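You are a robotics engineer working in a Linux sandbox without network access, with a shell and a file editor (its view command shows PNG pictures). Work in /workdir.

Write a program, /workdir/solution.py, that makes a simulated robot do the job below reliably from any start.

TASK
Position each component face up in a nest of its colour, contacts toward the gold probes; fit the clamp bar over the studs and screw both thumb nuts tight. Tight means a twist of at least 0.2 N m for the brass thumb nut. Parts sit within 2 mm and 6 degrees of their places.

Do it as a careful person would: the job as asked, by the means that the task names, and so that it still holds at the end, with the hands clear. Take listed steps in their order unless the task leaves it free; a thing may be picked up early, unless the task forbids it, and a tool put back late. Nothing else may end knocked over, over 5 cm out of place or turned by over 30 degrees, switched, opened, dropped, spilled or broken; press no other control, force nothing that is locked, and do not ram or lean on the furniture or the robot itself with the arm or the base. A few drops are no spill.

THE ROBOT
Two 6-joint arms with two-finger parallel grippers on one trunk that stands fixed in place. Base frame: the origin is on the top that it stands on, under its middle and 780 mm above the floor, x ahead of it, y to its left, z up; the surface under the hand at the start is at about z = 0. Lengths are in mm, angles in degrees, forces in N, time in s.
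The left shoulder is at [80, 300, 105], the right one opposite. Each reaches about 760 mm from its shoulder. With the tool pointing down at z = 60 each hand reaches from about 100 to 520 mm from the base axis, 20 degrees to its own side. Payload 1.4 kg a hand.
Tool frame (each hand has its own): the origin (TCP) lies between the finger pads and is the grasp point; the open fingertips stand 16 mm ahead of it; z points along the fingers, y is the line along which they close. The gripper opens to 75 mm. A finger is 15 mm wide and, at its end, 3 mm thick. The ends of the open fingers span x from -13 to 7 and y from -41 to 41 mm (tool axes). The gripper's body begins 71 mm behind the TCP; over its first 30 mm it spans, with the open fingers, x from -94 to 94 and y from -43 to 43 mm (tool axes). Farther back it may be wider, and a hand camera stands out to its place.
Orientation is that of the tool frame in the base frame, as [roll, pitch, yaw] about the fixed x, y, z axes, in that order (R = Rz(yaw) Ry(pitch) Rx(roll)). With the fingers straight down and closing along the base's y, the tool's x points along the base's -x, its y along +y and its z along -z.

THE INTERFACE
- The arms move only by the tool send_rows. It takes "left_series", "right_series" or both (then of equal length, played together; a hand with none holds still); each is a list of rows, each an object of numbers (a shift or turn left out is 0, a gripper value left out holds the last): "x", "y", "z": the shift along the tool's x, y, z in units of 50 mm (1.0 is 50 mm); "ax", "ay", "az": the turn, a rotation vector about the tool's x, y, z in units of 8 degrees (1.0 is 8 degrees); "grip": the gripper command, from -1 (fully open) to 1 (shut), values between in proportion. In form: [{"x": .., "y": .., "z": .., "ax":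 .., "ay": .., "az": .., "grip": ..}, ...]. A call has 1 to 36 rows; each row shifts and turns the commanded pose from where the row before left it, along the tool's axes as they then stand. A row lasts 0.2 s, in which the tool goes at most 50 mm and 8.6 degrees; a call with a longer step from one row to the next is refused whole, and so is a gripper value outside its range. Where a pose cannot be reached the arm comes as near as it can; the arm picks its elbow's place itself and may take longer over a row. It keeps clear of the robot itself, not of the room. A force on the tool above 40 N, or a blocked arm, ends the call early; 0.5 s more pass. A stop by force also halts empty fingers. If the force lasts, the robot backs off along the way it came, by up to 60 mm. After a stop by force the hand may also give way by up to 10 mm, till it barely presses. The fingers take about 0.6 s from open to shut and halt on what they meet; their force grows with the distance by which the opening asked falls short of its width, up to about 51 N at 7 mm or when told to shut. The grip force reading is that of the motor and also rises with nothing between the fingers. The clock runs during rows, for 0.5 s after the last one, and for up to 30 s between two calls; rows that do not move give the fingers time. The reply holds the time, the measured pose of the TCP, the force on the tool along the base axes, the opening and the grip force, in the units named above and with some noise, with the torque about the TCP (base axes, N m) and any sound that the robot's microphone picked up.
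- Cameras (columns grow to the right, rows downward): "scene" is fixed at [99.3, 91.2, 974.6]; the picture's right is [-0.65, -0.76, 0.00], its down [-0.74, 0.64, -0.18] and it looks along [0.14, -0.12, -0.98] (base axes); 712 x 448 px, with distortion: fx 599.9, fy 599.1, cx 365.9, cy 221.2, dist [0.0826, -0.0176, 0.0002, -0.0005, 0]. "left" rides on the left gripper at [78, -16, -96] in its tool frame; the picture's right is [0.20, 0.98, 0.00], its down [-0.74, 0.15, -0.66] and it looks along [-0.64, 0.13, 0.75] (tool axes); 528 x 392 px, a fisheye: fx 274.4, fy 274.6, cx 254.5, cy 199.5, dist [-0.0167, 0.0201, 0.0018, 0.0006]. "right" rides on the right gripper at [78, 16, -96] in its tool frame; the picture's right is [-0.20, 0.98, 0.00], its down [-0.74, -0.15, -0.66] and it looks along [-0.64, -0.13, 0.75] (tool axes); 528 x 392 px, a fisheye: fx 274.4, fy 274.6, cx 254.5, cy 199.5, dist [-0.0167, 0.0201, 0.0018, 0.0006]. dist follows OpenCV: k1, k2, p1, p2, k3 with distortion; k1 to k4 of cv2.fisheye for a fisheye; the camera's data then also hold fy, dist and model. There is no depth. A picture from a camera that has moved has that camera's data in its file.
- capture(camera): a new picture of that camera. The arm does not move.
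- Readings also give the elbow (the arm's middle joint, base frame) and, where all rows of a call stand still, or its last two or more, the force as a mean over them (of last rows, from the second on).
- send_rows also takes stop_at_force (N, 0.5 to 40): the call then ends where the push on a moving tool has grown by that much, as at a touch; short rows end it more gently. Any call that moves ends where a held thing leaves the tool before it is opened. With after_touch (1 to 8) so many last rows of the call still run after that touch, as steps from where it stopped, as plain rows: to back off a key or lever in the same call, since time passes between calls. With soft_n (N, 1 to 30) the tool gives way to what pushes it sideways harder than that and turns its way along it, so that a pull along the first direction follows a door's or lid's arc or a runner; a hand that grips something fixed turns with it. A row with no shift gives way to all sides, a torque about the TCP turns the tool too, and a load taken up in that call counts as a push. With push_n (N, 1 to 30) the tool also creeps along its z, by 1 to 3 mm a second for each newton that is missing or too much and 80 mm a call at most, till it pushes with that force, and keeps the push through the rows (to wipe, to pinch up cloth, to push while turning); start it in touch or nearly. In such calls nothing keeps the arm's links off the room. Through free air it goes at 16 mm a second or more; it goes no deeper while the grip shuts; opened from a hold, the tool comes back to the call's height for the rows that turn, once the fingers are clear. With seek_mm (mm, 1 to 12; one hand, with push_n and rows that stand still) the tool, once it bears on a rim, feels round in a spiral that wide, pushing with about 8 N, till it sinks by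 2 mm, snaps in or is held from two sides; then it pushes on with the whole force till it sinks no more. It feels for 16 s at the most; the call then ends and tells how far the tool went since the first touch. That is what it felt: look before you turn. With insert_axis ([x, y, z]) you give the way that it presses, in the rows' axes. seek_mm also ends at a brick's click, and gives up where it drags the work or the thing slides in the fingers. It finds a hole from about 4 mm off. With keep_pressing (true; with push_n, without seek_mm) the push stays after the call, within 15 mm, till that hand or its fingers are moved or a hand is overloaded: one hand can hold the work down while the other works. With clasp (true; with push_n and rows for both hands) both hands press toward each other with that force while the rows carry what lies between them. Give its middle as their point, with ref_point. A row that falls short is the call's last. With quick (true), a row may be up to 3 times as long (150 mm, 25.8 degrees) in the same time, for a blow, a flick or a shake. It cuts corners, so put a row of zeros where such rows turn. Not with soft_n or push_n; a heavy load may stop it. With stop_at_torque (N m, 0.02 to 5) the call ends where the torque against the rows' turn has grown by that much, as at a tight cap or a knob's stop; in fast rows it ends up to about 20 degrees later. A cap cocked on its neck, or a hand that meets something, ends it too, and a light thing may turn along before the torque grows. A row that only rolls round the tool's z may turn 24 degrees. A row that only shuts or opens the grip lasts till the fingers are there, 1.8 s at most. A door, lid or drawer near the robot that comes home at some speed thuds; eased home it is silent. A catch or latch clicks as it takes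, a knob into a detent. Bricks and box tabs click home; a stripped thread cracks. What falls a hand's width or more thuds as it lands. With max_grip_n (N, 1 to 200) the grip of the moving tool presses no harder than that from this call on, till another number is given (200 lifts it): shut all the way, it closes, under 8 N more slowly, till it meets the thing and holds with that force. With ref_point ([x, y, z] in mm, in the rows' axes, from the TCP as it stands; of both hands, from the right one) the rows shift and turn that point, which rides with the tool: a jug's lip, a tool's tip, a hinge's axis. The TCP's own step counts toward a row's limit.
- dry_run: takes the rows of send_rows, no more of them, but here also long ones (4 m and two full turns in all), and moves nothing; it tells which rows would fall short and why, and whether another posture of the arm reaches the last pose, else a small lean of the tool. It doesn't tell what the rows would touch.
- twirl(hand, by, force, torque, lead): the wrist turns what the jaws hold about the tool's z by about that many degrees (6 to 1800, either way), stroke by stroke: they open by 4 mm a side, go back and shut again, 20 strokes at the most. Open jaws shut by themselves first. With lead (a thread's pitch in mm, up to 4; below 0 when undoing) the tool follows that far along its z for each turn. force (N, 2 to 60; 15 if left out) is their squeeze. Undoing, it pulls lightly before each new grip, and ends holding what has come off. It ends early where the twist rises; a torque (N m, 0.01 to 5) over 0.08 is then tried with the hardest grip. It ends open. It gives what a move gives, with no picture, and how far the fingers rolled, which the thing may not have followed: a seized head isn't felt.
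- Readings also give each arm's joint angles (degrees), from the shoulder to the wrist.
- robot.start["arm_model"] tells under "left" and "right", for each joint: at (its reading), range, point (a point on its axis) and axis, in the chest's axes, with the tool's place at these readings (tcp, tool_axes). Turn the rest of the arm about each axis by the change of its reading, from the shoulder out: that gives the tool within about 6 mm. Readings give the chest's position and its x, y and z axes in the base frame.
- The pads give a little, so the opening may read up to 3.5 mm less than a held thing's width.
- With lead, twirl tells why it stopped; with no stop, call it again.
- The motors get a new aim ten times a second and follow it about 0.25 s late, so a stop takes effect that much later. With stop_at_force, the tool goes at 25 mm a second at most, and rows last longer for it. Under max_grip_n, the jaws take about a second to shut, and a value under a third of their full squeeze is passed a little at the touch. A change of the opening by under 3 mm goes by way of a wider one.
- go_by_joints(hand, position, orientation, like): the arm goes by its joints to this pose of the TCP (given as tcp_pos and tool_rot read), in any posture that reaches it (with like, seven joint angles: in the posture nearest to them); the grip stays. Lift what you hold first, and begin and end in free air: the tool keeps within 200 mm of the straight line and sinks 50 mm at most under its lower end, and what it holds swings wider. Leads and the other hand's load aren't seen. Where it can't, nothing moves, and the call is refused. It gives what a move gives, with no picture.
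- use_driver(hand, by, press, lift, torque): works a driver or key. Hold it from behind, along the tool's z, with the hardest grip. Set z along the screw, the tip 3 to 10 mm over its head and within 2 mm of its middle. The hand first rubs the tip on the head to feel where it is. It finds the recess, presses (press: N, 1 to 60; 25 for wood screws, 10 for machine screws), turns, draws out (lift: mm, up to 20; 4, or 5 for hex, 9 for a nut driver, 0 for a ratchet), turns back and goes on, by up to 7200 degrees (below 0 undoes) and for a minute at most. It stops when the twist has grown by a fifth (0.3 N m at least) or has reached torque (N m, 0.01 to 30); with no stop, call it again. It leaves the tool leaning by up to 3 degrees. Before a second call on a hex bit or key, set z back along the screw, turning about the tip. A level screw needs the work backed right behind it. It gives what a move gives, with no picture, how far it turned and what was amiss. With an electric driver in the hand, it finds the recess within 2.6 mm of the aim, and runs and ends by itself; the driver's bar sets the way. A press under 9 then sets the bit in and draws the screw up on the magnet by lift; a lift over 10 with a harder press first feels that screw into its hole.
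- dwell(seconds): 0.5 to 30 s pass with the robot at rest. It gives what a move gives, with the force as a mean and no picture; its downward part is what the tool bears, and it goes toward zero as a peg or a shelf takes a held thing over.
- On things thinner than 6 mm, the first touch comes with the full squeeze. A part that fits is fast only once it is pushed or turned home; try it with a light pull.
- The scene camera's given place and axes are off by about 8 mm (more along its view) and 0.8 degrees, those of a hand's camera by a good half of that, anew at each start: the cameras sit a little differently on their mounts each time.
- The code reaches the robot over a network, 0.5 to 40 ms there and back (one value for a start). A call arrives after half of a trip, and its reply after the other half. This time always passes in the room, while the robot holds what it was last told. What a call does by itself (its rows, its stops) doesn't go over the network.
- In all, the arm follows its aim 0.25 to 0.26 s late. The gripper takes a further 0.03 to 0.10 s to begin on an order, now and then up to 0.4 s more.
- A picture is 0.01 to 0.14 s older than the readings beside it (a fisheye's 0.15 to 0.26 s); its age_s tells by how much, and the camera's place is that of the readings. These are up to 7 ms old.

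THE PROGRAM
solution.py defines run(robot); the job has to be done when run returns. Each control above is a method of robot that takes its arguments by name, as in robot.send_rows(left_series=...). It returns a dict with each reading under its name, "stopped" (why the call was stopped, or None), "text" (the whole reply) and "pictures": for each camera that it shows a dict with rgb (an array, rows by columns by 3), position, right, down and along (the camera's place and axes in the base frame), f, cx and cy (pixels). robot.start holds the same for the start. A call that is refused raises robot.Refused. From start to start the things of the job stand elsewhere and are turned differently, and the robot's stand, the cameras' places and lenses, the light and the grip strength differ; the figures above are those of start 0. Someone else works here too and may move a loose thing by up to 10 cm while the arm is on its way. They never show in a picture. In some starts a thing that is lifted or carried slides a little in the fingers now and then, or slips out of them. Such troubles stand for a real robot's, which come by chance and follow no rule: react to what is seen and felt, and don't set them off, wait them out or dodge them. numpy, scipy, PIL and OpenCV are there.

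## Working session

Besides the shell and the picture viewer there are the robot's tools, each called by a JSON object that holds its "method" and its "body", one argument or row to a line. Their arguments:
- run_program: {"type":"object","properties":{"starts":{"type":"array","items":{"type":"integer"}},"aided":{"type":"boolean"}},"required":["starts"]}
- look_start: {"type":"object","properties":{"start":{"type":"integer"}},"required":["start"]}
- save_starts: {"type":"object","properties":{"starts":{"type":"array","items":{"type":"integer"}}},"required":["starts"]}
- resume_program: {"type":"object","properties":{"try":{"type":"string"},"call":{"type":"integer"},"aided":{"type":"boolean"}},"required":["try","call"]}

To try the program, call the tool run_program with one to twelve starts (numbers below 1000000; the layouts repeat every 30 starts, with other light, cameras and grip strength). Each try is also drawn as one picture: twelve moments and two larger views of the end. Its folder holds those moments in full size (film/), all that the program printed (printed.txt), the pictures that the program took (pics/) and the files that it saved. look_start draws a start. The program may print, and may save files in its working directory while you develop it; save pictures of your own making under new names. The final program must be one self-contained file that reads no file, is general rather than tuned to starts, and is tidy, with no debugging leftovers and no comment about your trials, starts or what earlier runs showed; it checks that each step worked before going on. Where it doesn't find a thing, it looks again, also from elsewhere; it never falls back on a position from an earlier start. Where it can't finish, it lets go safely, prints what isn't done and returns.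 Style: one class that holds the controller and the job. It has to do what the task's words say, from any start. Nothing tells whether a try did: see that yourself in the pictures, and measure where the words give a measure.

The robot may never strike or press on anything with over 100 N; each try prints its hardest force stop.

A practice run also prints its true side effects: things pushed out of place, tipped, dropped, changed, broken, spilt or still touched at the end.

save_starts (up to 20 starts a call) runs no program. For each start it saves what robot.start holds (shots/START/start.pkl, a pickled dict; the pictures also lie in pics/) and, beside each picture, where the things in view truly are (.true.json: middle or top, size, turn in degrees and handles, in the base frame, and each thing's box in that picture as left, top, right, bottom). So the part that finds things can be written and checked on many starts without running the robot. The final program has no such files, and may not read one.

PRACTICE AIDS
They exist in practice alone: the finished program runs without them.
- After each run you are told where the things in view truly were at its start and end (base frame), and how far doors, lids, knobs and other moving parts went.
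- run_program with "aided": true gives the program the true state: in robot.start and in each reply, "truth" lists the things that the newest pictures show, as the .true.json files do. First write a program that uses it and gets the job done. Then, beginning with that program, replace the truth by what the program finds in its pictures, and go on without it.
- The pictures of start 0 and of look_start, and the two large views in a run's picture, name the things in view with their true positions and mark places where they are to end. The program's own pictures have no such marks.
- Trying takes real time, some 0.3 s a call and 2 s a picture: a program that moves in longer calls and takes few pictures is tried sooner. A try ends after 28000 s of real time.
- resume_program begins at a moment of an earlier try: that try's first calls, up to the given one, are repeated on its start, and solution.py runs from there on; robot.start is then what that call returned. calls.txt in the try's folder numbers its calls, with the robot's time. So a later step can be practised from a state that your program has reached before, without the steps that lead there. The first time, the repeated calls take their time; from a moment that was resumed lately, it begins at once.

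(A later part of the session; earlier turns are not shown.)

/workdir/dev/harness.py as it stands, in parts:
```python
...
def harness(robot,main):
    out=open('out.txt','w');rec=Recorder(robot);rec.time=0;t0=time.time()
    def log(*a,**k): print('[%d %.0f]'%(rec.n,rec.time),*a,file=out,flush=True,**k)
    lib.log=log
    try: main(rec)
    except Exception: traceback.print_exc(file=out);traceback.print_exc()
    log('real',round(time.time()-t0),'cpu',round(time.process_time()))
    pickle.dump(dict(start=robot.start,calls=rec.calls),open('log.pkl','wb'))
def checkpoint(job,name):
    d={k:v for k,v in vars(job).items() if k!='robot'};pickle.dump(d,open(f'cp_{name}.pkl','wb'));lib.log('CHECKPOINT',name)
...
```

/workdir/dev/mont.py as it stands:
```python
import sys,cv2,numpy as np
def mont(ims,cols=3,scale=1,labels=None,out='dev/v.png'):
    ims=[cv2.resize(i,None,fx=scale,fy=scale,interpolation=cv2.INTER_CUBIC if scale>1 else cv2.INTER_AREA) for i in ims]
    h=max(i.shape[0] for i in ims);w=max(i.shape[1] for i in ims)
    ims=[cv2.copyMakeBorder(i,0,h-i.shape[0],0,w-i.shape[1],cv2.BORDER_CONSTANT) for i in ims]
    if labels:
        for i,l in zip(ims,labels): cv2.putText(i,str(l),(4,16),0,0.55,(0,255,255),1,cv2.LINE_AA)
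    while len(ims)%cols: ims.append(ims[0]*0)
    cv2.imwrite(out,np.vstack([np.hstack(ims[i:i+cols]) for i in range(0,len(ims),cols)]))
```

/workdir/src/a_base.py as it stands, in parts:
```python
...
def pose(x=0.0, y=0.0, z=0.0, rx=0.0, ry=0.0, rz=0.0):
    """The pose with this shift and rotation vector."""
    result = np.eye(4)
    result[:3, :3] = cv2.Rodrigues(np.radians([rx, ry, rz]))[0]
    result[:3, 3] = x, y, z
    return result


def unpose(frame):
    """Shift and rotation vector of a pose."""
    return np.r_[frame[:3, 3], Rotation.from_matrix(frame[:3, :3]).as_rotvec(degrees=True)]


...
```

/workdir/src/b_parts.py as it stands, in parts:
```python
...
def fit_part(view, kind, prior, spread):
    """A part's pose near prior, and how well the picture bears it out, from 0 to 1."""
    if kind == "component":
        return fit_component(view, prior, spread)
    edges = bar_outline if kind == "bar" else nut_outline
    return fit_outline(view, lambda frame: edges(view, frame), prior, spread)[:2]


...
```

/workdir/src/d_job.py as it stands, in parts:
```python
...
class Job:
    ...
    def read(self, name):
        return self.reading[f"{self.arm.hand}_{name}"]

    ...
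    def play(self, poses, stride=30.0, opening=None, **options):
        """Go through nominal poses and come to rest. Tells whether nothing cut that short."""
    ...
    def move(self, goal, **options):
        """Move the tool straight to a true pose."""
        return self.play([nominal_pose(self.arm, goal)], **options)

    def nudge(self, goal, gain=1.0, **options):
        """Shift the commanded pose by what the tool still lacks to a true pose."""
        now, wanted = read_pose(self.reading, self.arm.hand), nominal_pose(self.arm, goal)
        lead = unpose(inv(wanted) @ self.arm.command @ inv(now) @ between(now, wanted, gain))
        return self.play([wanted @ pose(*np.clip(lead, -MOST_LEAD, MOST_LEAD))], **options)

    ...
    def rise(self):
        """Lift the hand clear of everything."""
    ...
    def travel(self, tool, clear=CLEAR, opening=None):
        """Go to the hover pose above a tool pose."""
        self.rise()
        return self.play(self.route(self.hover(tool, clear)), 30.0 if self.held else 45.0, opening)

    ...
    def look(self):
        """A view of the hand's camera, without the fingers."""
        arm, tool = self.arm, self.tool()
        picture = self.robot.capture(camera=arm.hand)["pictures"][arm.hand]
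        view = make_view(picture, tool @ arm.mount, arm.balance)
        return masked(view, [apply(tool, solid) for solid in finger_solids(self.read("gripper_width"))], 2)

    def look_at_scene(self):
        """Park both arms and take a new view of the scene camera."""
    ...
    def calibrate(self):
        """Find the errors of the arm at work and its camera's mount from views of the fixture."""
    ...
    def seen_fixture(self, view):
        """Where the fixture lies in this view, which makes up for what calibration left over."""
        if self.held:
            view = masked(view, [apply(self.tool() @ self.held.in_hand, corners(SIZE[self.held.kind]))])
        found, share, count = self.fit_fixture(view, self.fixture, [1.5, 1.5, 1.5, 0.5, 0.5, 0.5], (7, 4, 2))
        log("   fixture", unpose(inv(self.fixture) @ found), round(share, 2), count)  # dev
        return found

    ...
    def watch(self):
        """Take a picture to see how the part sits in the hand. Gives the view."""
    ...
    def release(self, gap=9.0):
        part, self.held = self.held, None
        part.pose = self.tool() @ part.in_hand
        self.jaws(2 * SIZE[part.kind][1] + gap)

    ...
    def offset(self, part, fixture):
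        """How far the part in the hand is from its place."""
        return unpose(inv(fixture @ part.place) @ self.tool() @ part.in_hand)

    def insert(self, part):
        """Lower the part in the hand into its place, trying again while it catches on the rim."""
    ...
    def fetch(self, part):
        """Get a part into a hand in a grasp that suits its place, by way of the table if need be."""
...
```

```bash
cd /workdir && cat src/d_job.py
```

```text
# -------------------------------------------------------------------------------- the job

CLEAR = 74.0                                # fingers and load travel above this height
MOST_LEAN = 24.0                            # of the tool near the table
MOST_LEAD = np.array([7, 7, 10, 2.5, 2.5, 2.5])     # of the commanded pose over a blocked tool
# For each kind of part: the height of the fingertips above its underside, the quality of a fit
# that counts as seeing it, and how far above its place it meets the guides or studs.
GRIP_HEIGHT = {"component": 2.0, "bar": 2.5, "nut": 7.5}
SURE = {"component": 0.85, "bar": 0.7, "nut": 0.7}
ENTRY = {"component": GUIDE_TOP - NEST_FLOOR, "bar": STUD_TOP - COLLAR_TOP,
         "nut": STUD_TOP - COLLAR_TOP - SIZE["bar"][2]}


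class Job:
    """Drives the arms, one at a time, through the whole job."""

    def __init__(self, robot):
        self.robot = robot
        self.reading = robot.start
        self.arms = [make_arm(robot.start, hand) for hand in ("left", "right")]
        self.scene = None                   # the latest view of the scene camera
        self.ground = None                  # the table's colour
        self.fixture = None
        self.colours = []                   # of the nests
        self.held = None                    # the part in the hand
        self.fitted = []                    # the parts that are in their places

    # ---- moving

    def read(self, name):
        return self.reading[f"{self.arm.hand}_{name}"]

    def tool(self):
        """The true pose of the tool at work."""
        return true_pose(posture(self.arm, read_pose(self.reading, self.arm.hand)), self.arm.errors)

    def rows(self, poses, stride):
        """Rows that lead the commanded pose through these nominal poses."""
        rows, start = [], self.arm.command
        for end in poses:
            whole = unpose(inv(start) @ end)
            count = int(max(norm(whole[:3]) / stride, norm(whole[3:]) / 8.4)) + 1
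            way = [between(start, end, share) for share in np.linspace(0, 1, count + 1)]
            for before, after in zip(way, way[1:]):
                step = unpose(inv(before) @ after) / [50, 50, 50, 8, 8, 8]
                rows.append(dict(zip(("x", "y", "z", "ax", "ay", "az"), step.round(7).tolist())))
            start = end
        return rows

    def play(self, poses, stride=30.0, opening=None, **options):
        """Go through nominal poses and come to rest. Tells whether nothing cut that short."""
        arm = self.arm
        rows = self.rows(list(poses) + [poses[-1]], stride)
        if opening is not None:
            rows[0]["grip"] = float(np.clip(1 - 2 * opening / FULL_OPENING, -1, 1))
        arm.command, arm.parked = poses[-1], False
        for first in range(0, len(rows), 36):
            self.reading = self.robot.send_rows(**{arm.hand + "_series": rows[first:first + 36]}, **options)
            if self.reading["stopped"] or "out of reach" in self.reading["text"]:
                log("STOP", self.reading["stopped"], [l for l in self.reading["text"].split("\n") if "reach" in l])  # dev
                arm.command, arm.in_step = read_pose(self.reading, arm.hand), False
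                return False
        return True

    def jaws(self, opening, **options):
        self.play([self.arm.command], opening=opening, **options)

    def move(self, goal, **options):
        """Move the tool straight to a true pose."""
        return self.play([nominal_pose(self.arm, goal)], **options)

    def nudge(self, goal, gain=1.0, **options):
        """Shift the commanded pose by what the tool still lacks to a true pose."""
        now, wanted = read_pose(self.reading, self.arm.hand), nominal_pose(self.arm, goal)
        lead = unpose(inv(wanted) @ self.arm.command @ inv(now) @ between(now, wanted, gain))
        return self.play([wanted @ pose(*np.clip(lead, -MOST_LEAD, MOST_LEAD))], **options)

    def settle(self, goal, within=0.5, tries=4):
        """Work against the joints' friction until the tool stands at a true pose."""
        for _ in range(tries):
            miss = unpose(inv(goal) @ self.tool())
            log("   settle", miss)  # dev
            if np.all(np.abs(miss) < within):
                return True
            self.nudge(goal, 0.7)
        return False

    def hover(self, tool, clear=CLEAR):
        """The pose above a tool pose at which fingers and load are clear, leaning if reach needs it."""
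        points = np.concatenate(finger_solids(FULL_OPENING))
        if self.held:
            points = np.r_[points, apply(self.held.in_hand, corners(SIZE[self.held.kind]))]
        across = pose(rz=bearing(self.arm, tool[:3, 3]))[:3, 1]
        for lean in range(0, 46, 3):
            above = turn_about(tool[:3, 3], across, -lean) @ tool
            above[2, 3] += max(0.0, clear - apply(above, points)[:, 2].min())
            if reach_margin(self.arm, above) > 2:
                return above
        raise Trouble("a place is out of reach")

    def rise(self):
        """Lift the hand clear of everything."""
        now = self.tool()
        above = self.hover(now)
        if above[2, 3] > now[2, 3] + 4:
            upright = pose(z=min(20.0, above[2, 3] - now[2, 3])) @ now
            way = [upright, above] if reach_margin(self.arm, upright) > 1 else [above]
            self.play([nominal_pose(self.arm, frame) for frame in way], stride=20.0)
        if not self.arm.in_step:
            here = read_pose(self.reading, self.arm.hand)
            try:
                self.reading = self.robot.go_by_joints(hand=self.arm.hand, position=list(self.read("tcp_pos")),
                                                       orientation=list(self.read("tool_rot")))
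                self.arm.command, self.arm.in_step = here, True
            except self.robot.Refused:
                log("go_by_joints refused")  # dev
                pass

    def route(self, goal):
        """Nominal poses along which all joints turn evenly to a true pose."""
        start, end = (inverse(self.arm, frame)[0] for frame in (self.arm.command, nominal_pose(self.arm, goal)))
        count = int(np.abs(end - start).max() / 16) + 1
        return [forward(self.arm, joints)[0] for joints in np.linspace(start, end, count + 1)[1:]]

    def travel(self, tool, clear=CLEAR, opening=None):
        """Go to the hover pose above a tool pose."""
        self.rise()
        return self.play(self.route(self.hover(tool, clear)), 30.0 if self.held else 45.0, opening)

    def park(self):
        base = self.arm.points[0]
        now = bearing(self.arm, self.tool()[:3, 3])
        for yaw in (now, 75 * np.sign(base[1])):
            self.travel(pose(*base[:2], rz=yaw) @ pointing_down(210, 0, 125), opening=FULL_OPENING)
        self.arm.parked = True

    def use(self, arm):
        """Hand the work over to an arm, with the other one out of its way."""
        if arm is not self.arm and not self.arm.parked:
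            self.park()
        self.arm = arm
        if not arm.calibrated:
            self.calibrate()

    # ---- looking

    def look(self):
        """A view of the hand's camera, without the fingers."""
        arm, tool = self.arm, self.tool()
        picture = self.robot.capture(camera=arm.hand)["pictures"][arm.hand]
        view = make_view(picture, tool @ arm.mount, arm.balance)
        return masked(view, [apply(tool, solid) for solid in finger_solids(self.read("gripper_width"))], 2)

    def look_at_scene(self):
        """Park both arms and take a new view of the scene camera."""
        at_work = self.arm
        for self.arm in sorted(self.arms, key=lambda arm: arm is not at_work):
            if not self.arm.parked:
                self.park()
        self.arm = at_work
        picture = self.robot.capture(camera="scene")["pictures"]["scene"]
        self.scene = make_view(picture, given_pose(picture))
        if self.fixture is None:
            self.fixture = spot_fixture(self.scene)
        if self.fixture is None:
            raise Trouble("the fixture was not found")
        self.scene = make_view(picture, self.scene.pose, white_balance(self.scene, self.fixture))
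        self.ground = np.median(sample(self.scene.rgb, pixels(self.scene, plane_grid(80, 250, 10) + [130, 0, 0])), (0, 1))
        self.colours = self.colours or nest_colours(self.scene, self.fixture)

    def fit_fixture(self, view, prior, spread, reaches):
        loaded = [np.sort(apply(part.place, corners(SIZE[part.kind])), 0)[[0, -1]] for part in self.fitted]
        return fit_outline(view, lambda frame: fixture_outline(view, frame, self.colours, loaded),
                           prior, spread, reaches)

    def calibrate(self):
        """Find the errors of the arm at work and its camera's mount from views of the fixture."""
        arm, shots = self.arm, []
        base, ahead = arm.points[0, :2], bearing(arm, self.fixture[:3, 3])
        distance = min(norm(self.fixture[:2, 3] - base), 420.0)
        for short, yaw, sideways, forwards in ((0, 95, 0, 0), (90, 80, 0, 0), (0, 45, 12, 0), (70, 10, 0, -12),
                                               (0, -10, 0, 0), (0, -45, -12, 0), (90, -80, 0, 0), (0, -95, 0, 0)):
            over = pose(*base, rz=ahead) @ pointing_down(max(distance - short, 170.0), 0, 0, yaw)
            self.travel(over @ pose(35, rx=sideways, ry=forwards), 90.0, FULL_OPENING)
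            shots.append((posture(arm, read_pose(self.reading, arm.hand)), self.look()))
        mean = {**shots[0][1].lens, "rgb": np.mean([view.lens["rgb"] for _, view in shots], 0)}
        arm.mount, share = fit_mount(make_view(mean, arm.mount), self.read("gripper_width"))
        log("mount", unpose(arm.mount), share)  # dev
        sightings, balances = [], []
        for stance, view in shots:
            rough = spot_fixture(view)
            if rough is not None:
                rough = min(rough, rough @ pose(rz=180), key=lambda frame: abs(yaw_of(inv(self.fixture) @ frame)))
                found, share, count = self.fit_fixture(view, rough, [15, 15, 15, 5, 5, 5], (12, 8, 4, 2))
                log(" cal", unpose(inv(self.fixture) @ found), share, count)  # dev
                if share > 0.6 and count > 80:
                    sightings.append((stance, self.fixture @ inv(found) @ view.pose @ inv(arm.mount)))
                    balances.append(white_balance(view, found))
        if len(sightings) < 4:
            raise Trouble("the hand's camera did not show the fixture clearly")
        arm.errors, arm.calibrated = fit_errors(sightings), True
        arm.balance = arm.balance * np.median(balances, 0)
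        log("errors", arm.errors.reshape(4, 6), np.array([unpose(inv(b) @ true_pose(a, arm.errors)) for a, b in sightings]), sep="\n")  # dev

    def seen_fixture(self, view):
        """Where the fixture lies in this view, which makes up for what calibration left over."""
        if self.held:
            view = masked(view, [apply(self.tool() @ self.held.in_hand, corners(SIZE[self.held.kind]))])
        found, share, count = self.fit_fixture(view, self.fixture, [1.5, 1.5, 1.5, 0.5, 0.5, 0.5], (7, 4, 2))
        log("   fixture", unpose(inv(self.fixture) @ found), round(share, 2), count)  # dev
        return found

    def visible(self, view, kind, colour):
        """The poses of the loose parts of a kind in a view of the hand's camera."""
        found = []
        for guess in guess_parts(view, kind, colour):
            frame, quality = fit_part(view, kind, guess, [5, 5, 3, 8, 8, 10])
            log("   cand", unpose(frame), round(quality, 2))  # dev
            if quality > SURE[kind] and not any(norm((self.fixture @ part.place - frame)[:3, 3]) < 10
                                                for part in self.fitted if part.kind == kind):
                found.append(frame)
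        return found

    def lookouts(self, part):
        """Spots worth a look for a part: where it was last, what the scene shows, then everywhere."""
        if part.pose is not None:
            yield part.pose[:3, 3]
        for fresh in (False, True):
            if fresh:
                self.look_at_scene()
            guesses = [fit_part(self.scene, part.kind, guess, [4, 4, 1, 1, 1, 8])
                       for guess in guess_parts(self.scene, part.kind, part.colour)
                       if np.any(np.abs(apply(inv(self.fixture), guess[:3, 3])[:2]) > PLATE[:2])]
            for guess, quality in sorted(guesses, key=lambda pair: -pair[1]):
                if quality > (0.0 if fresh else 0.6):
                    yield guess[:3, 3]
        for x, y in itertools.product((330, 180), range(-200, 601, 160)):
            yield np.array([x, y, 0.0])

    def find(self, part):
        """Look for a loose part of the right kind and colour. Notes its pose and gives the view."""
        for spot in self.lookouts(part):
            near = [arm for arm in [self.arm] + self.arms if norm(spot[:2] - arm.points[0, :2]) < 465]
            if not near:
                continue
            self.use(near[0])
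            log("  lookout", spot, self.arm.hand)  # dev
            self.travel(pointing_down(*spot, bearing(self.arm, spot)), opening=FULL_OPENING)
            view = self.look()
            found = self.visible(view, part.kind, part.colour)
            if found:
                part.pose = min(found, key=lambda frame: norm(frame[:3, 3] - spot))
                return view
        raise Trouble(f"no {part.name} was found")

    # ---- planning

    def grasps(self, kind, leans=(0,)):
        """The ways to hold a part, each with the tool's pose in the part's frame."""
        toward_camera = 15.0 if kind == "bar" else -1.0
        return [Record(yaw=yaw, lean=lean, tool=pointing_down(0, 0, GRIP_HEIGHT[kind] + 3, yaw)
                       @ pose(toward_camera, ry=lean) @ pose(z=3 - TIP))
                for yaw in range(0, 360, 30 if kind == "nut" else 180) for lean in leans]

    def finishes(self, part):
        """The arms and upright grasps with which a part can be fitted, and the place for each."""
        found = []
        for arm, place, grasp in itertools.product(self.arms, part.places, self.grasps(part.kind)):
            tool = self.fixture @ place @ grasp.tool
            margin = min(reach_margin(arm, pose(z=height) @ tool @ pose(rz=roll))
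                         for height in (0, ENTRY[part.kind] + 10)
                         for roll in ((0, 45, 90) if part.kind == "nut" else (0,)))
            if margin > 3:
                found.append(Record(arm=arm, place=place, grasp=grasp, margin=min(margin, 20)))
        if not found:
            raise Trouble("its place is out of reach")
        return found

    def plan(self, part, view):
        """The best pick: an arm, a grasp, and the finish that suits them if there is one."""
        finishes, picks = self.finishes(part), []
        sights = [(each, bare_mask(each, self.ground)) for each in (view, self.scene)]
        fingers = np.concatenate([(solid[:, None] + solid).reshape(-1, 3) / 2
                                  for solid in finger_solids(2 * SIZE[part.kind][1] + 20)])
        for arm, grasp in itertools.product(self.arms, self.grasps(part.kind, (0, -15, 15, -30, 30, -70, 70))):
            tool = part.pose @ grasp.tool
            if 180 - tilt_of(tool) > MOST_LEAN:
                continue
            margin = min(reach_margin(arm, tool @ pose(z=-height)) for height in (0, 20))
            if margin < 2.5:
                continue
            in_doubt = np.mean(np.all([sample(bare, pixels(each, apply(tool, fingers))) == 0 for each, bare in sights], 0))
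            finish = max((each for each in finishes if each.arm is arm and grasp.lean == 0
                          and (part.kind != "component" or each.grasp.yaw == grasp.yaw)),
                         key=lambda each: each.margin, default=None)
            merit = (min(margin, 12) + (20 + finish.margin / 4 if finish else 0) - abs(grasp.lean) / 3
                     - 200 * in_doubt - 60 * abs(tool[2, 1]) + 4 * (arm is self.arm))
            picks.append(Record(arm=arm, grasp=grasp, finish=finish, finishes=finishes, merit=merit))
            picks[-1].dbg = (arm.hand, grasp.yaw, grasp.lean, round(margin), round(float(in_doubt), 2), finish and round(finish.margin), round(merit))  # dev
        if not picks:
            raise Trouble("it lies where no hand can take it")
        log("  plan", [p.dbg for p in sorted(picks, key=lambda p: -p.merit)[:4]])  # dev
        return max(picks, key=lambda each: each.merit)

    def footprint(self, part, frame):
        """Points of the table that a part put down at this pose needs free, with the fingers."""
        length, width, _ = SIZE[part.kind]
        return apply(frame, plane_grid(length + 18, width + 24, 3))

    def resting_tool(self, spot, in_hand):
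        """The tool pose that sets a held part down at a spot, as level as the tool may lean."""
        tool = spot @ inv(in_hand)
        excess = max(0.0, 180 - tilt_of(tool) - MOST_LEAN)
        tool = turn_about(spot[:3, 3], unit(np.cross(tool[:3, 2], -UP)), excess) @ tool
        return pose(z=-apply(tool @ in_hand, hull_points(self.held.kind))[:, 2].min()) @ tool

    def free_spots(self, part, finishes):
        """Bare places for the part in the hand from which it can be taken for one of the finishes."""
        bare = bare_mask(self.scene, self.ground)
        middle = (self.tool()[:2, 3] + self.fixture[:2, 3] + [100, 0]) / 3
        for x, y in sorted(itertools.product(range(110, 400, 20), range(-240, 560, 20)), key=lambda xy: norm(xy - middle)):
            choices = []
            for yaw in range(0, 360, 15 if part.kind == "bar" else 30):
                spot = pose(x, y, rz=yaw)
                if sample(bare, pixels(self.scene, self.footprint(part, spot))).all():
                    margin = reach_margin(self.arm, pose(z=20) @ self.resting_tool(spot, part.in_hand))
                    if margin > 6 and (not finishes or any(
                            reach_margin(each.arm, pose(z=20) @ spot @ each.grasp.tool) > 12 for each in finishes)):
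                        choices.append((margin, spot))
            if choices:
                yield max(choices, key=lambda pair: pair[0])[1]

    # ---- handling

    def pick(self, part, grasp):
        """Close in on a part under the camera's guidance and grip it."""
        width = 2 * SIZE[part.kind][1]
        self.travel(part.pose @ grasp, opening=width + 13)
        above = SIZE[part.kind][2] - GRIP_HEIGHT[part.kind]
        for height in (above + 16, above + 2, 0.0):
            found, quality = fit_part(self.look(), part.kind, part.pose, [4, 4, 1.5, 1, 1, 3])
            log("  pick", height, unpose(found), round(quality, 2), unpose(inv(found @ grasp) @ self.tool()))  # dev
            if quality < SURE[part.kind]:
                raise Trouble("it is no longer where it was seen")
            part.pose = levelled(found)
            self.nudge(part.pose @ grasp @ pose(z=-height), stride=20.0)
        self.settle(part.pose @ grasp, [1.5, 2.0, 0.8, 2, 2, 2], 3)
        part.in_hand = inv(grasp) @ pose(*(inv(self.tool() @ inv(grasp)) @ part.pose)[:3, 3] * [1, 0, 1])
        self.jaws(0.0, max_grip_n=200 if part.kind == "bar" else 25)
        log("  width", self.read("gripper_width"), self.read("finger_force"))  # dev
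        self.held = part
        self.scene = masked(self.scene, [apply(part.pose, corners(SIZE[part.kind] + [6, 6, 0]))])
        self.check_hold()

    def check_hold(self):
        if not -4.0 < self.read("gripper_width") - 2 * SIZE[self.held.kind][1] < 1.5:
            self.held = None
            raise Trouble("it is not in the fingers")

    def watch(self):
        """Take a picture to see how the part sits in the hand. Gives the view."""
        self.check_hold()
        part, tool, view = self.held, self.tool(), self.look()
        found, quality = fit_part(view, part.kind, tool @ part.in_hand, [3, 0.5, 3, 0.5, 6, 0.5])
        slide = unpose(inv(tool @ part.in_hand) @ found)
        if part.kind != "bar" and np.all(np.abs(slide) < [2.5, 2.5, 2.2, 5, 5, 5]):
            found, quality = fit_part(view, part.kind, tool @ part.in_hand, [2, 0.5, 0.1, 0.02, 0.02, 0.2])
        log("   in hand", slide, unpose(inv(tool @ part.in_hand) @ found), round(quality, 3), self.read("gripper_width"))  # dev
        part.in_hand = inv(tool) @ found
        return view

    def release(self, gap=9.0):
        part, self.held = self.held, None
        part.pose = self.tool() @ part.in_hand
        self.jaws(2 * SIZE[part.kind][1] + gap)

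    def put_down(self, part, finishes=()):
        """Set the part in the hand down on a bare spot of the table."""
        for spot in self.free_spots(part, finishes):
            log("  spot", unpose(spot))  # dev
            if not self.travel(self.resting_tool(spot, part.in_hand)):
                continue
            view = masked(self.watch(), [apply(self.tool() @ part.in_hand, corners(SIZE[part.kind]))], 6)
            spots = pixels(view, self.footprint(part, spot))
            shown = sample(cv2.erode(view.free, np.ones((15, 15))), spots)
            blocked = np.mean(shown > sample(bare_mask(view, self.ground), spots))
            log("  blocked", blocked)  # dev
            if blocked < 0.03:
                tool = self.resting_tool(spot, part.in_hand)
                self.move(pose(z=10) @ tool, stride=20.0)
                self.nudge(pose(z=-2) @ tool, stride=4.0)
                self.release(13.0)
                self.move(self.tool() @ pose(z=-15))
                return
        raise Trouble("there is no room to put it down")

    def offset(self, part, fixture):
        """How far the part in the hand is from its place."""
        return unpose(inv(fixture @ part.place) @ self.tool() @ part.in_hand)

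    def insert(self, part):
        """Lower the part in the hand into its place, trying again while it catches on the rim."""
        entry, fixture = ENTRY[part.kind], self.fixture

        def goal(height):
            return fixture @ pose(z=height) @ part.place @ inv(part.in_hand)

        self.travel(goal(entry + 10))
        fixture = self.seen_fixture(self.watch())
        for _ in range(6):
            self.move(goal(entry + 10), stride=20.0)
            for height in (6.0, 3.5, 1.5):
                if height > 3:
                    fixture = self.seen_fixture(self.watch())
                self.nudge(goal(entry + height))
                log("   at", height, self.offset(part, fixture))  # dev
            self.nudge(goal(entry - 6.5), stride=4.0)
            log("   pressed", self.offset(part, fixture), self.read("ft_force"))  # dev
            for radius in (2.0, 3.5):
                if self.offset(part, fixture)[2] > max(entry - 4.5, 0.8):
                    self.play([self.arm.command @ pose(*point) for point in [*circle(6) * radius, UP * 0]])
                    log("   wiggled", self.offset(part, fixture), self.read("ft_force"))  # dev
            fixture = self.seen_fixture(self.watch())
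            log("   seen", self.offset(part, fixture))  # dev
            if self.offset(part, fixture)[2] < max(entry - 4, 1.8):
                return fixture
        raise Trouble("it does not go into its place")

    def fetch(self, part):
        """Get a part into a hand in a grasp that suits its place, by way of the table if need be."""
        for _ in range(5):
            pick = self.plan(part, self.find(part))
            fresh = not pick.arm.calibrated
            self.use(pick.arm)
            if fresh:
                continue
            self.pick(part, pick.grasp.tool)
            if pick.finish:
                part.in_hand = part.in_hand @ pose(rz=pick.grasp.yaw * (part.kind != "component"))
                part.place = pick.finish.place @ pose(rz=pick.finish.grasp.yaw * (part.kind != "component"))
                return
            self.put_down(part, pick.finishes)
        raise Trouble("no grasp was found that suits its place")
```

```bash
cd /workdir && cat solution.py dev/harness.py dev/lib.py dev/runs.py dev/crop.py
```

```text
import sys
sys.path.insert(0,'/workdir/dev')
from harness import *
def main(robot):
    log=lib.log
    j=Job(robot);j.look_at_scene();j.calibrate();checkpoint(j,'cal')
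    for c in j.colours:
        places=[pose(x,y,NEST_FLOOR,rz=90*np.sign(y)) for (x,y),k in zip(NESTS,j.colours) if k==c]
        p=Record(kind='component',colour=c,name=c,pose=None,places=[q for q in places if not any(norm((q-f.place)[:3,3])<1 for f in j.fitted)])
        log(c);j.fetch(p);F=j.insert(p);j.release()
        j.fitted.append(p);j.move(pose(z=25)@j.tool())
        v=j.look();F=j.seen_fixture(v)
        f,q=fit_part(v,'component',F@p.place,[2,2,2,3,3,3]);log('risen',unpose(inv(F@p.place)@f),q)
    j.rise();checkpoint(j,'comps')
    p=Record(kind='bar',colour=None,name='bar',pose=None,places=[pose(z=COLLAR_TOP)])
    j.fetch(p);checkpoint(j,'barheld');F=j.insert(p)
    for h in(12,5,-3):
        j.play([pose(z=-8)@j.arm.command],4);log(j.offset(p,F),j.read('ft_force'))
    j.release();j.fitted.append(p);j.rise();checkpoint(j,'bar')
def run(robot): harness(robot,main)
import lib, pickle, traceback, time, copy
from lib import *
class Recorder:
    def __init__(s,robot):
        s.robot=robot;s.start=robot.start;s.Refused=robot.Refused;s.calls=[];s.truth={};s.npic=0;s.n=0
    def __getattr__(s,name):
        def f(**kw):
            try: r=getattr(s.robot,name)(**kw)
            except s.robot.Refused as e:
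                s.n+=1;s.calls.append((name,kw,('refused',str(e))));lib.log('REFUSED',name,e);raise
            s.n+=1
            q=dict(r);q['pictures']={k:{a:b for a,b in p.items() if a!='rgb'} for k,p in r.get('pictures',{}).items()}
            s.calls.append((name,kw,q))
            if 'time' in r: s.time=r['time']
            if r.get('truth'): s.truth=r['truth']
            return r
        return f
def harness(robot,main):
    out=open('out.txt','w');rec=Recorder(robot);rec.time=0;t0=time.time()
    def log(*a,**k): print('[%d %.0f]'%(rec.n,rec.time),*a,file=out,flush=True,**k)
    lib.log=log
    try: main(rec)
    except Exception: traceback.print_exc(file=out);traceback.print_exc()
    log('real',round(time.time()-t0),'cpu',round(time.process_time()))
    pickle.dump(dict(start=robot.start,calls=rec.calls),open('log.pkl','wb'))
def checkpoint(job,name):
    d={k:v for k,v in vars(job).items() if k!='robot'};pickle.dump(d,open(f'cp_{name}.pkl','wb'));lib.log('CHECKPOINT',name)
def restore(robot,path):
    job=Job.__new__(Job);vars(job).update(pickle.load(open(path,'rb')));job.robot=robot;return job
import glob as _g, pickle, json, time, sys, os
for _f in sorted(_g.glob('/workdir/src/[a-z]_*.py')):
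    exec(compile(open(_f).read(), _f, 'exec'))
np.set_printoptions(precision=2,suppress=True,linewidth=200)
import glob,pickle,cv2,os
def rundir(name):
    name=str(name)
    return '/workdir/runs/'+name if 'start' in name else (sorted(glob.glob('/workdir/runs/*_start'+name[1:]))[-1] if name[0]=='s' else glob.glob('/workdir/runs/'+name+'*')[0])
def picfiles(run):
    fs=sorted([f for f in glob.glob(run+'/pics/*.png') if not os.path.basename(f).startswith('000_')],key=lambda f:int(os.path.basename(f).split('_')[0]))
    L=pickle.load(open(run+'/log.pkl','rb'))
    ns=[i+1 for i,c in enumerate(L['calls']) if c[0]=='capture']
    return dict(zip(ns,fs[len(fs)-len(ns):])),L
def load(name):
    run=rundir(name);P,L=picfiles(run)
    for n,f in P.items():
        for p in L['calls'][n-1][2]['pictures'].values(): p['rgb']=cv2.imread(f)[...,::-1].copy()
    return L
def views(name,cp='cal'):
    """call number -> (view unmasked, tool, opening), with the checkpoint's calibration"""
    import lib
    from harness import restore
    lib.log=lambda *a,**k:None
    L=load(name);j=restore(None,rundir(name)+f'/cp_{cp}.pkl');out={};r=L['start']
    for i,(m,kw,rep) in enumerate(L['calls']):
        if isinstance(rep,dict) and 'left_tcp_pos' in rep: r=rep
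        if m=='capture' and kw['camera']!='scene':
            j.arm=[a for a in j.arms if a.hand==kw['camera']][0];j.reading=r;t=j.tool()
            v=lib.make_view(rep['pictures'][kw['camera']],t@j.arm.mount,j.arm.balance);w=j.read('gripper_width')
            out[i+1]=lib.Record(raw=v,view=lib.masked(v,[lib.apply(t,s) for s in lib.finger_solids(w)],2),tool=t,width=w,reading=r,arm=j.arm)
    return j,out
import sys,cv2,glob
sys.path.insert(0,'/workdir/dev')
from mont import mont
from runs import *
import os
if os.path.exists("/workdir/dev/v.png"): os.remove("/workdir/dev/v.png")
P,L=picfiles(rundir(sys.argv[1]));x0,y0,x1,y1=map(int,sys.argv[2:6]);sc=float(sys.argv[6]);cols=int(sys.argv[7])
ns=[]
for a in sys.argv[8:]:
    if '-' in a: lo,hi=map(int,a.split('-'));ns+=[n for n in P if lo<=n<=hi]
    else: ns.append(min(P,key=lambda n:abs(n-int(a))))
mont([cv2.imread(P[n])[y0:y1,x0:x1] for n in ns],cols,sc,ns,'/workdir/dev/v.png')
```

```bash
cd /workdir && cat runs/009_start5/out.txt | cut -c1-200 | sed -n 1,200p; ls runs/009_start5
```

```text
[23 26] mount [ 80.52 -10.56 -93.   -34.71 -27.49  75.02] 0.9846153846153847
[23 26]  cal [-2.53 -1.28  5.93  0.04  1.39  1.77] 0.9855072463768116 204
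[23 26]  cal [-2.42 -1.59  7.29  0.04  0.95  2.19] 0.9617224880382775 201
[23 26]  cal [-7.75  1.53  8.43  0.3   2.02  1.74] 0.9423868312757202 229
[23 26]  cal [-7.57  8.52  7.48  0.8   2.02  1.35] 0.9026548672566371 204
[23 26]  cal [-5.97 11.23  6.37  1.11  1.61  2.01] 1.0 215
[23 26]  cal [-4.7  15.03  4.41  1.3   1.88  1.56] 0.9815668202764977 213
[23 26]  cal [ 3.76 13.58  5.47  1.41  1.3   2.  ] 0.9305019305019305 241
[23 26]  cal [ 2.74 12.53  5.77  1.11  1.31  2.  ] 0.967741935483871 210
[23 26]
errors
[[ 5.97 -3.23  0.05 -0.03  0.01 -0.13]
 [ 0.68 -0.36  0.91 -0.33  1.46 -1.05]
 [ 0.    0.04 -0.04  0.53  0.09  0.01]
 [-0.83  0.03 -0.21  0.13  0.25  0.01]]
[[-0.04  0.8   0.39 -0.01  0.05  0.16]
 [ 0.74 -0.1   0.09 -0.33 -0.35 -0.26]
 [-1.13 -0.38 -0.02  0.2  -0.05  0.06]
 [-0.09  0.08 -0.01  0.06 -0.02  0.15]
 [ 0.22  0.16 -0.36  0.03  0.28 -0.09]
 [-0.68 -0.12 -0.27  0.05 -0.08  0.06]
 [ 0.66 -0.75  0.05 -0.02 -0.03 -0.07]
 [ 0.14  0.32  0.19 -0.17  0.05 -0.06]]
[23 26] CHECKPOINT cal
[23 26] red
[23 26]   lookout [384.2  149.81   2.09] left
[25 32]    cand [737.25  97.6    4.04  -4.24   7.43 168.05] 0.0
[25 32]    cand [385.26 149.81  -1.58   0.93  -0.69   8.89] 0.99
[25 32]   plan [('left', 0, 0, 26, 0.05, 20, 30), ('left', 0, -15, 43, 0.01, None, 9), ('left', 0, 15, 8, 0.12, None, -17)]
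[27 34]   pick 20.0 [385.15 150.49  -1.73   1.7   -1.29   8.98] 0.99 [ -1.47   0.47 -72.96   0.78   0.95   0.54]
[29 36]   pick 6.0 [384.82 149.29  -1.63   0.81  -0.97   8.69] 0.99 [ -2.37   2.39 -23.81   0.59   0.17  -0.36]
[31 37]   pick 0.0 [384.55 148.82  -1.96   0.51  -1.56   8.6 ] 0.98 [-1.15  1.43 -6.02  0.46  1.63 -0.45]
[32 38]    settle [-0.36 -0.1   0.02 -0.01  0.34 -0.16]
[33 40]   width 23.2 22.4
[36 43]    in hand [-0.63 -0.2   1.62 -0.43 -0.26  0.48] [ 0.45 -0.07  0.14 -0.   -0.    0.2 ] 0.959 23.2
[36 43]    fixture [ 0.17  0.45 -0.33  0.19 -0.16  0.01] 1.0 226
[38 44]    in hand [-0.82 -0.06  1.16 -0.23 -0.3   0.29] [-0.04  0.01  0.08 -0.   -0.    0.07] 0.96 23.2
[38 44]    fixture [-1.06  0.97 -1.65  0.27 -0.19 -0.11] 0.98 223
[39 46]    at 6.0 [-0.65  0.41  9.9   0.01  0.19  0.19]
[40 46]    in hand [-0.99 -0.09  1.32 -0.26 -0.16  0.17] [-0.05  0.01  0.09 -0.   -0.    0.09] 0.961 23.2
[40 46]    fixture [-0.66  1.48 -0.23  0.17 -0.2  -0.1 ] 0.98 219
[41 47]    at 3.5 [ 0.05 -0.37  6.96  0.1   0.19 -0.04]
[42 48]    at 1.5 [-0.67  0.22  1.38  0.01 -0.01 -0.24]
[43 49]    pressed [ 0.53 -0.42  0.19 -0.09 -0.31 -0.23] [-0.2, -0.3, 0.5]
[44 49]    in hand [-1.24 -0.09  1.24 -0.24  1.12  0.3 ] [-0.13  0.03  0.02 -0.    0.    0.11] 0.94 23.2
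[44 49]    fixture [-0.67  1.38 -0.23  0.19 -0.22 -0.1 ] 1.0 226
[44 49]    seen [ 0.3  -0.37  0.23 -0.11 -0.32 -0.12]
[47 51]    fixture [-0.3   1.23  0.19  0.24 -0.16 -0.04] 0.98 229
[47 51] risen [-0.74 -0.35  0.06  0.22 -0.12  0.21] 0.9554344493974867
[47 51] blue
[47 51]   lookout [393.31 214.44   2.73] left
[50 55]    cand [394.36 215.72  -2.02   1.22  -0.77  51.89] 0.99
[50 55]   plan [('left', 180, 0, 13, 0.13, 20, 14), ('left', 180, 15, 20, 0.07, None, -3), ('left', 0, 0, 29, 0.29, 20, -18), ('left', 0, -15, 36, 0.22, None, -34)]
[52 59]   pick 20.0 [393.27 215.23  -1.67   0.52   0.15  51.37] 0.99 [  1.77   0.53 -73.79   0.23   0.84  -0.77]
[54 61]   pick 6.0 [392.35 214.29  -2.44  -0.68   1.31  51.59] 0.98 [ -0.46   1.   -23.95  -0.18   1.97   0.23]
[56 62]   pick 0.0 [392.28 214.4   -1.97  -0.04   0.83  51.56] 0.99 [ 0.13 -0.05 -4.92 -0.04  0.66  0.11]
[57 63]    settle [-0.01  0.12  0.46 -0.22  0.03  0.1 ]
[58 65]   width 23.2 22.1
[61 71]    in hand [-1.69 -0.09 -1.06  0.43  1.94  0.49] [-0.49 -0.09  0.08  0.    0.01  0.35] 0.974 23.2
[61 71]    fixture [-1.26  1.38  0.05  0.18 -0.05  0.09] 1.0 238
[63 73]    in hand [-1.65 -0.02 -1.65  0.25  2.31  0.35] [-0.01  0.11  0.03  0.    0.01  0.41] 0.971 23.2
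[63 73]    fixture [-0.86  1.32 -0.39  0.21 -0.02 -0.05] 0.98 230
[64 74]    at 6.0 [ 0.54  0.4   9.42 -0.09 -0.1   0.02]
[65 74]    in hand [-1.16 -0.07 -1.12  0.19  1.77 -0.05] [ 0.02 -0.01  0.04  0.    0.01  0.03] 0.976 23.2
[65 74]    fixture [-0.99  1.39 -0.09  0.22 -0.03 -0.17] 0.97 221
[66 75]    at 3.5 [-0.19  0.44  7.38 -0.08  0.01  0.17]
[67 76]    at 1.5 [ 0.21  0.6   4.19  0.02  0.1  -0.03]
[68 77]    pressed [-0.45  0.28  0.7   0.21  0.29 -0.23] [1.4, 0.5, 3.6]
[69 77]    in hand [ 0.17  0.02  0.41  0.56  0.41 -0.48] [ 0.05 -0.04  0.11  0.    0.01 -0.2 ] 0.978 23.2
[69 77]    fixture [-0.64  1.1  -0.14  0.21 -0.08 -0.03] 0.96 206
[69 77]    seen [-0.02  0.52  0.91  0.26  0.29 -0.57]
[72 80]    fixture [-0.17  1.18  0.56  0.15 -0.13 -0.07] 0.93 244
[72 80] risen [ 0.43 -0.25  0.61  0.52 -0.69 -0.67] 0.9767816099914021
[72 80] blue
[72 80]   lookout [248.5  402.2    2.02] left
[75 84]    cand [ 247.32  406.53    1.6     0.07    3.3  -128.36] 0.99
[75 84]   plan [('left', 180, -15, 35, 0.02, None, 5), ('left', 180, 0, 33, 0.05, None, 4), ('left', 180, 15, 21, 0.06, None, -4)]
[77 86]   pick 20.0 [ 247.41  405.93    2.93    0.56    1.56 -128.44] 0.99 [-20.91   0.84 -69.77  -1.2   -0.12   0.32]
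[79 88]   pick 6.0 [ 246.29  404.6     1.52    0.51    0.91 -128.55] 0.98 [ -2.08  -1.15 -23.01   0.21   0.41  -0.15]
[81 89]   pick 0.0 [ 247.08  406.01    2.14   -0.11    1.31 -127.91] 0.97 [ 1.42  0.27 -6.3   1.02  0.43  0.14]
[82 90]    settle [ 1.02 -0.04 -2.01  0.14  0.25  0.3 ]
[83 91]    settle [ 0.86  0.14 -1.76  0.18  0.25  0.1 ]
[84 92]    settle [ 0.83  0.14 -1.86  0.08  0.15  0.1 ]
[86 94]   width 23.2 22.8
[86 94]   spot [ 170.  180.    0.   -0.   -0. -150.]
[89 99]    in hand [ 1.62 -0.12  0.71 -0.04  1.25 -0.12] [ 1.36 -0.23  0.38 -0.    0.02 -0.29] 0.956 23.0
[89 99]   blocked 0.0
[93 105]   lookout [170.39 181.04  -0.49] left
[96 110]    cand [ 170.14  179.78    0.5    -2.89    1.42 -150.13] 0.99
[96 110]   plan [('left', 0, 0, 26, 0.0, 20, 39), ('left', 180, 0, 28, 0.02, None, 11), ('left', 0, 15, 28, 0.0, None, 9), ('left', 180, -15, 28, 0.0, None, 9)]
[98 114]   pick 20.0 [ 169.11  178.6     0.25   -0.66    0.21 -150.04] 0.99 [  1.89   1.8  -74.48   1.14  -1.14  -0.14]
[100 116]   pick 6.0 [ 168.2   178.26    0.65   -1.4    -0.39 -150.12] 0.99 [ -1.67   0.44 -20.72   0.11   0.44   0.13]
[102 117]   pick 0.0 [ 168.43  178.45    0.85   -1.3    -1.08 -150.05] 0.99 [-0.15 -0.3  -5.13  0.63  1.1   0.2 ]
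[103 118]    settle [-0.24 -1.19  0.92 -0.    0.17  0.09]
[104 119]    settle [ 0.38 -1.3   0.92  0.1   0.17 -0.  ]
[105 120]    settle [ 0.5  -1.11  0.92  0.1   0.17 -0.  ]
[107 122]   width 23.2 21.8
[110 130]    in hand [ 0.35 -0.08 -0.26 -0.17 -0.51  0.09] [ 0.08 -0.1  -0.01 -0.   -0.    0.09] 0.976 23.2
[110 130]    fixture [ 0.71  0.17 -0.49  0.23 -0.23  0.14] 0.99 186
[112 131]    in hand [ 0.02 -0.02  0.02 -0.16 -0.12 -0.03] [ 0.02  0.01  0.01 -0.   -0.    0.03] 0.975 23.2
[112 131]    fixture [ 0.3   0.64 -0.33  0.19 -0.17  0.11] 0.97 190
[113 132]    at 6.0 [-0.43  0.48  8.86  0.25  0.28  0.02]
[114 132]    in hand [ 0.23  0.03 -0.29 -0.1  -0.3   0.12] [-0.01  0.01 -0.03 -0.   -0.    0.09] 0.977 23.2
[114 132]    fixture [ 0.39  0.76 -0.65  0.23 -0.21  0.1 ] 0.97 184
[115 133]    at 3.5 [ 0.63 -0.19  6.27  0.12  0.05  0.12]
[116 134]    at 1.5 [ 0.07 -0.43  4.87  0.12  0.15  0.02]
[117 136]    pressed [-0.5  -0.23 -0.13 -0.17 -0.05  0.03] [-0.1, 0.3, 3.9]
[118 136]    in hand [ 0.05 -0.   -0.09  0.06  0.02 -0.11] [-0.   -0.01 -0.02  0.    0.   -0.07] 0.973 23.2
[118 136]    fixture [-0.14  0.95 -0.72  0.17 -0.01  0.02] 0.99 196
[118 136]    seen [-0.28  0.23 -0.1   0.03  0.01  0.03]
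[121 138]    fixture [ 0.28  1.24 -0.3   0.24 -0.21  0.  ] 0.97 194
[121 138] risen [-0.23  0.23 -0.1  -0.53  0.37  0.12] 0.9509646130904617
[121 138] yellow
[121 138]   lookout [242.4  485.67   1.92] left
[124 142]    cand [241.01 488.34   0.62  -0.3    1.93 -41.3 ] 0.99
[124 142]   plan [('left', 180, 0, 32, 0.08, 20, 24), ('left', 180, 15, 31, 0.02, None, 5), ('left', 0, 0, 32, 0.18, 20, 3), ('left', 180, -15, 22, 0.14, None, -18)]
[126 146]   pick 20.0 [239.3  488.79  -0.9    1.21   1.96 -41.51] 1.0 [  1.49  -4.43 -74.47  -1.19   0.63   0.37]
[128 147]   pick 6.0 [239.87 489.72   3.     1.12   1.76 -44.78] 0.0 [ -2.57   3.24 -18.81  -0.42   1.72  -3.53]
Traceback (most recent call last):
  File "/workdir/dev/harness.py", line 22, in harness
    try: main(rec)
         ~~~~^^^^^
  File "solution.py", line 10, in main
    log(c);j.fetch(p);F=j.insert(p);j.release()
           ~~~~~~~^^^
  File "/workdir/src/d_job.py", line 440, in fetch
    self.pick(part, pick.grasp.tool)
    ~~~~~~~~~^^^^^^^^^^^^^^^^^^^^^^^
  File "/workdir/src/d_job.py", line 347, in pick
    raise Trouble("it is no longer where it was seen")
lib.Trouble: it is no longer where it was seen
[128 147] real 143 cpu 13
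calls.txt
cp_cal.pkl
film
film.png
log.pkl
out.txt
pics
printed.txt
solution.py
```

View /workdir/start0/pics/000_scene.png

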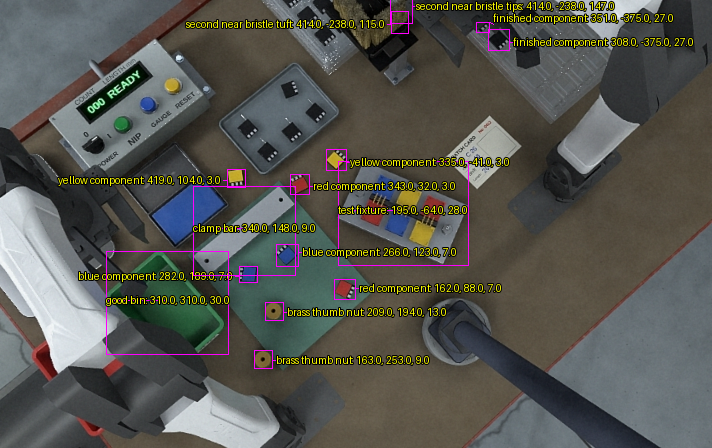

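```bash
cd /workdir && cat > solution.py <<'EOF'
import sys
sys.path.insert(0,'/workdir/dev')
from harness import *
def main(robot):
    log=lib.log
    j=Job(robot);j.look_at_scene();j.calibrate();checkpoint(j,'cal')
    p=Record(kind='bar',colour=None,name='bar',pose=None,places=[pose(z=COLLAR_TOP)])
    j.fetch(p);checkpoint(j,'barheld');F=j.insert(p)
    for h in(12,5,-3):
        j.play([pose(z=-8)@j.arm.command],4);log(j.offset(p,F),j.read('ft_force'))
    j.watch()
    j.release();j.fitted.append(p);j.rise();checkpoint(j,'bar')
    v=j.look();F=j.seen_fixture(v)
    f,q=fit_part(v,'bar',F@p.place,[2,2,2,3,3,3]);log('risen',unpose(inv(F@p.place)@f),q)
    p=Record(kind='nut',colour=None,name='nut',pose=None,places=[pose(STUD_X,0,42,rz=y) for y in range(0,30,30)])
    j.fetch(p);checkpoint(j,'nutheld')
    entry=ENTRY['nut']
    goal=lambda h:F@pose(z=h)@p.place@inv(p.in_hand)
    j.travel(goal(entry+10));F=j.seen_fixture(j.watch())
    j.move(goal(entry + 10), stride=20.0)
    for h in (6,3.5,1.5):
        F=j.seen_fixture(j.watch());j.nudge(goal(entry+h));log('at',h,j.offset(p,F))
    checkpoint(j,'nutover')
    j.nudge(goal(entry-6.5),stride=4);log('pressed',j.offset(p,F),j.read('ft_force'))
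    F=j.seen_fixture(j.watch());log(j.offset(p,F))
    checkpoint(j,'nuton')
    for k in range(3):
        j.reading=robot.twirl(hand=j.arm.hand,by=720,lead=1.0,torque=0.35);log(j.reading['text']);j.look();log(j.offset(p,F))
        log([t for t in robot.truth if 'nut' in str(t)] if isinstance(robot.truth,list) else robot.truth)
def run(robot): harness(robot,main)
EOF
```

```text
(no output)
```

{"method": "run_program", "body": {
  "starts": [0],
  "aided": true
}}

```text
start 0: the program ran to its end; ended at 75 s after 66 calls; force stops 0; side effects: none; picture: runs/010_start0/film.png
truly, at the start (base frame, mm): test fixture middle [195.0, -64.0, 28.0], turned -155.0 degrees; red component middle [162.0, 88.0, 7.0], turned -66.0 degrees; blue component middle [266.0, 123.0, 7.0], turned 92.0 degrees; yellow component middle [419.0, 104.0, 3.0], turned -121.0 degrees; blue component middle [282.0, 189.0, 7.0], turned 135.0 degrees; yellow component middle [335.0, -41.0, 3.0], turned 7.0 degrees; red component middle [343.0, 32.0, 3.0], turned 76.0 degrees; clamp bar middle [340.0, 148.0, 9.0], turned -90.0 degrees; brass thumb nut middle [209.0, 194.0, 13.0], turned 56.0 degrees; brass thumb nut middle [163.0, 253.0, 9.0], turned 4.0 degrees; second near bristle tuft middle [414.0, -238.0, 115.0], turned to -0.0 degrees (shut 0.0, open 50.0); finished component middle [308.0, -375.0, 27.0], turned -89.0 degrees; second near bristle tips middle [414.0, -238.0, 147.0], slid to -0.0 (shut 0.0, open 28.0); finished component middle [351.0, -375.0, 27.0], turned -90.0 degrees; parts scale tare button middle [464.0, 345.0, 19.0], slid to -0.0 (shut 0.0, open 2.0); good bin middle [310.0, 310.0, 30.0], turned -88.0 degrees
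truly, at the end (base frame, mm): test fixture middle [195.0, -64.0, 28.0], turned -155.0 degrees; red component middle [162.0, 88.0, 7.0], turned -66.0 degrees; blue component middle [266.0, 123.0, 7.0], turned 92.0 degrees; yellow component middle [419.0, 104.0, 3.0], turned -121.0 degrees; blue component middle [282.0, 189.0, 7.0], turned 135.0 degrees; yellow component middle [335.0, -41.0, 3.0], turned 7.0 degrees; red component middle [343.0, 32.0, 3.0], turned 76.0 degrees; clamp bar middle [194.0, -64.0, 38.0], turned -155.0 degrees; brass thumb nut middle [209.0, 194.0, 13.0], turned 56.0 degrees; brass thumb nut middle [163.0, 253.0, 9.0], turned 4.0 degrees; parts mat middle [250.0, 148.0, 2.0], turned -90.0 degrees; good bin middle [310.0, 310.0, 30.0], turned -88.0 degrees; finished component middle [265.0, -441.0, 10.0], turned -89.0 degrees; hex key middle [175.0, -640.0, 3.0], turned -75.0 degrees; upper front blister tray middle [287.0, -441.0, 26.0], turned -90.0 degrees; blister tray middle [287.0, -441.0, 9.0], turned -90.0 degrees
truly, parts that move: second near bristle tuft turns from 0 (shut) to 50 (open) degrees: -0 at the start, -0 to -0 on the way, -0 at the end; second near bristle tips slides from 0 (shut) to 28 (open) mm: -0 at the start, -0 to -0 on the way, -0 at the end; parts scale tare button slides from 0 (shut) to 2 (open) mm: -0 at the start, -0 to -0 on the way, -0 at the end; first near bristle tuft turns from 0 (shut) to 50 (open) degrees: 0 at the start, 0 to 0 on the way, 0 at the end; first near bristle tips slides from 0 (shut) to 28 (open) mm: -0 at the start, -0 to -0 on the way, -0 at the end
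Traceback (most recent call last):
  File "/workdir/dev/harness.py", line 22, in harness
    try: main(rec)
         ~~~~^^^^^
  File "solution.py", line 16, in main
    j.fetch(p);checkpoint(j,'nutheld')
    ~~~~~~~^^^
  File "/workdir/src/d_job.py", line 440, in fetch
    self.pick(part, pick.grasp.tool)
    ~~~~~~~~~^^^^^^^^^^^^^^^^^^^^^^^
  File "/workdir/src/d_job.py", line 356, in pick
    self.check_hold()
    ~~~~~~~~~~~~~~~^^
  File "/workdir/src/d_job.py", line 361, in check_hold
    raise Trouble("it is not in the fingers")
lib.Trouble: it is not in the fingers
```

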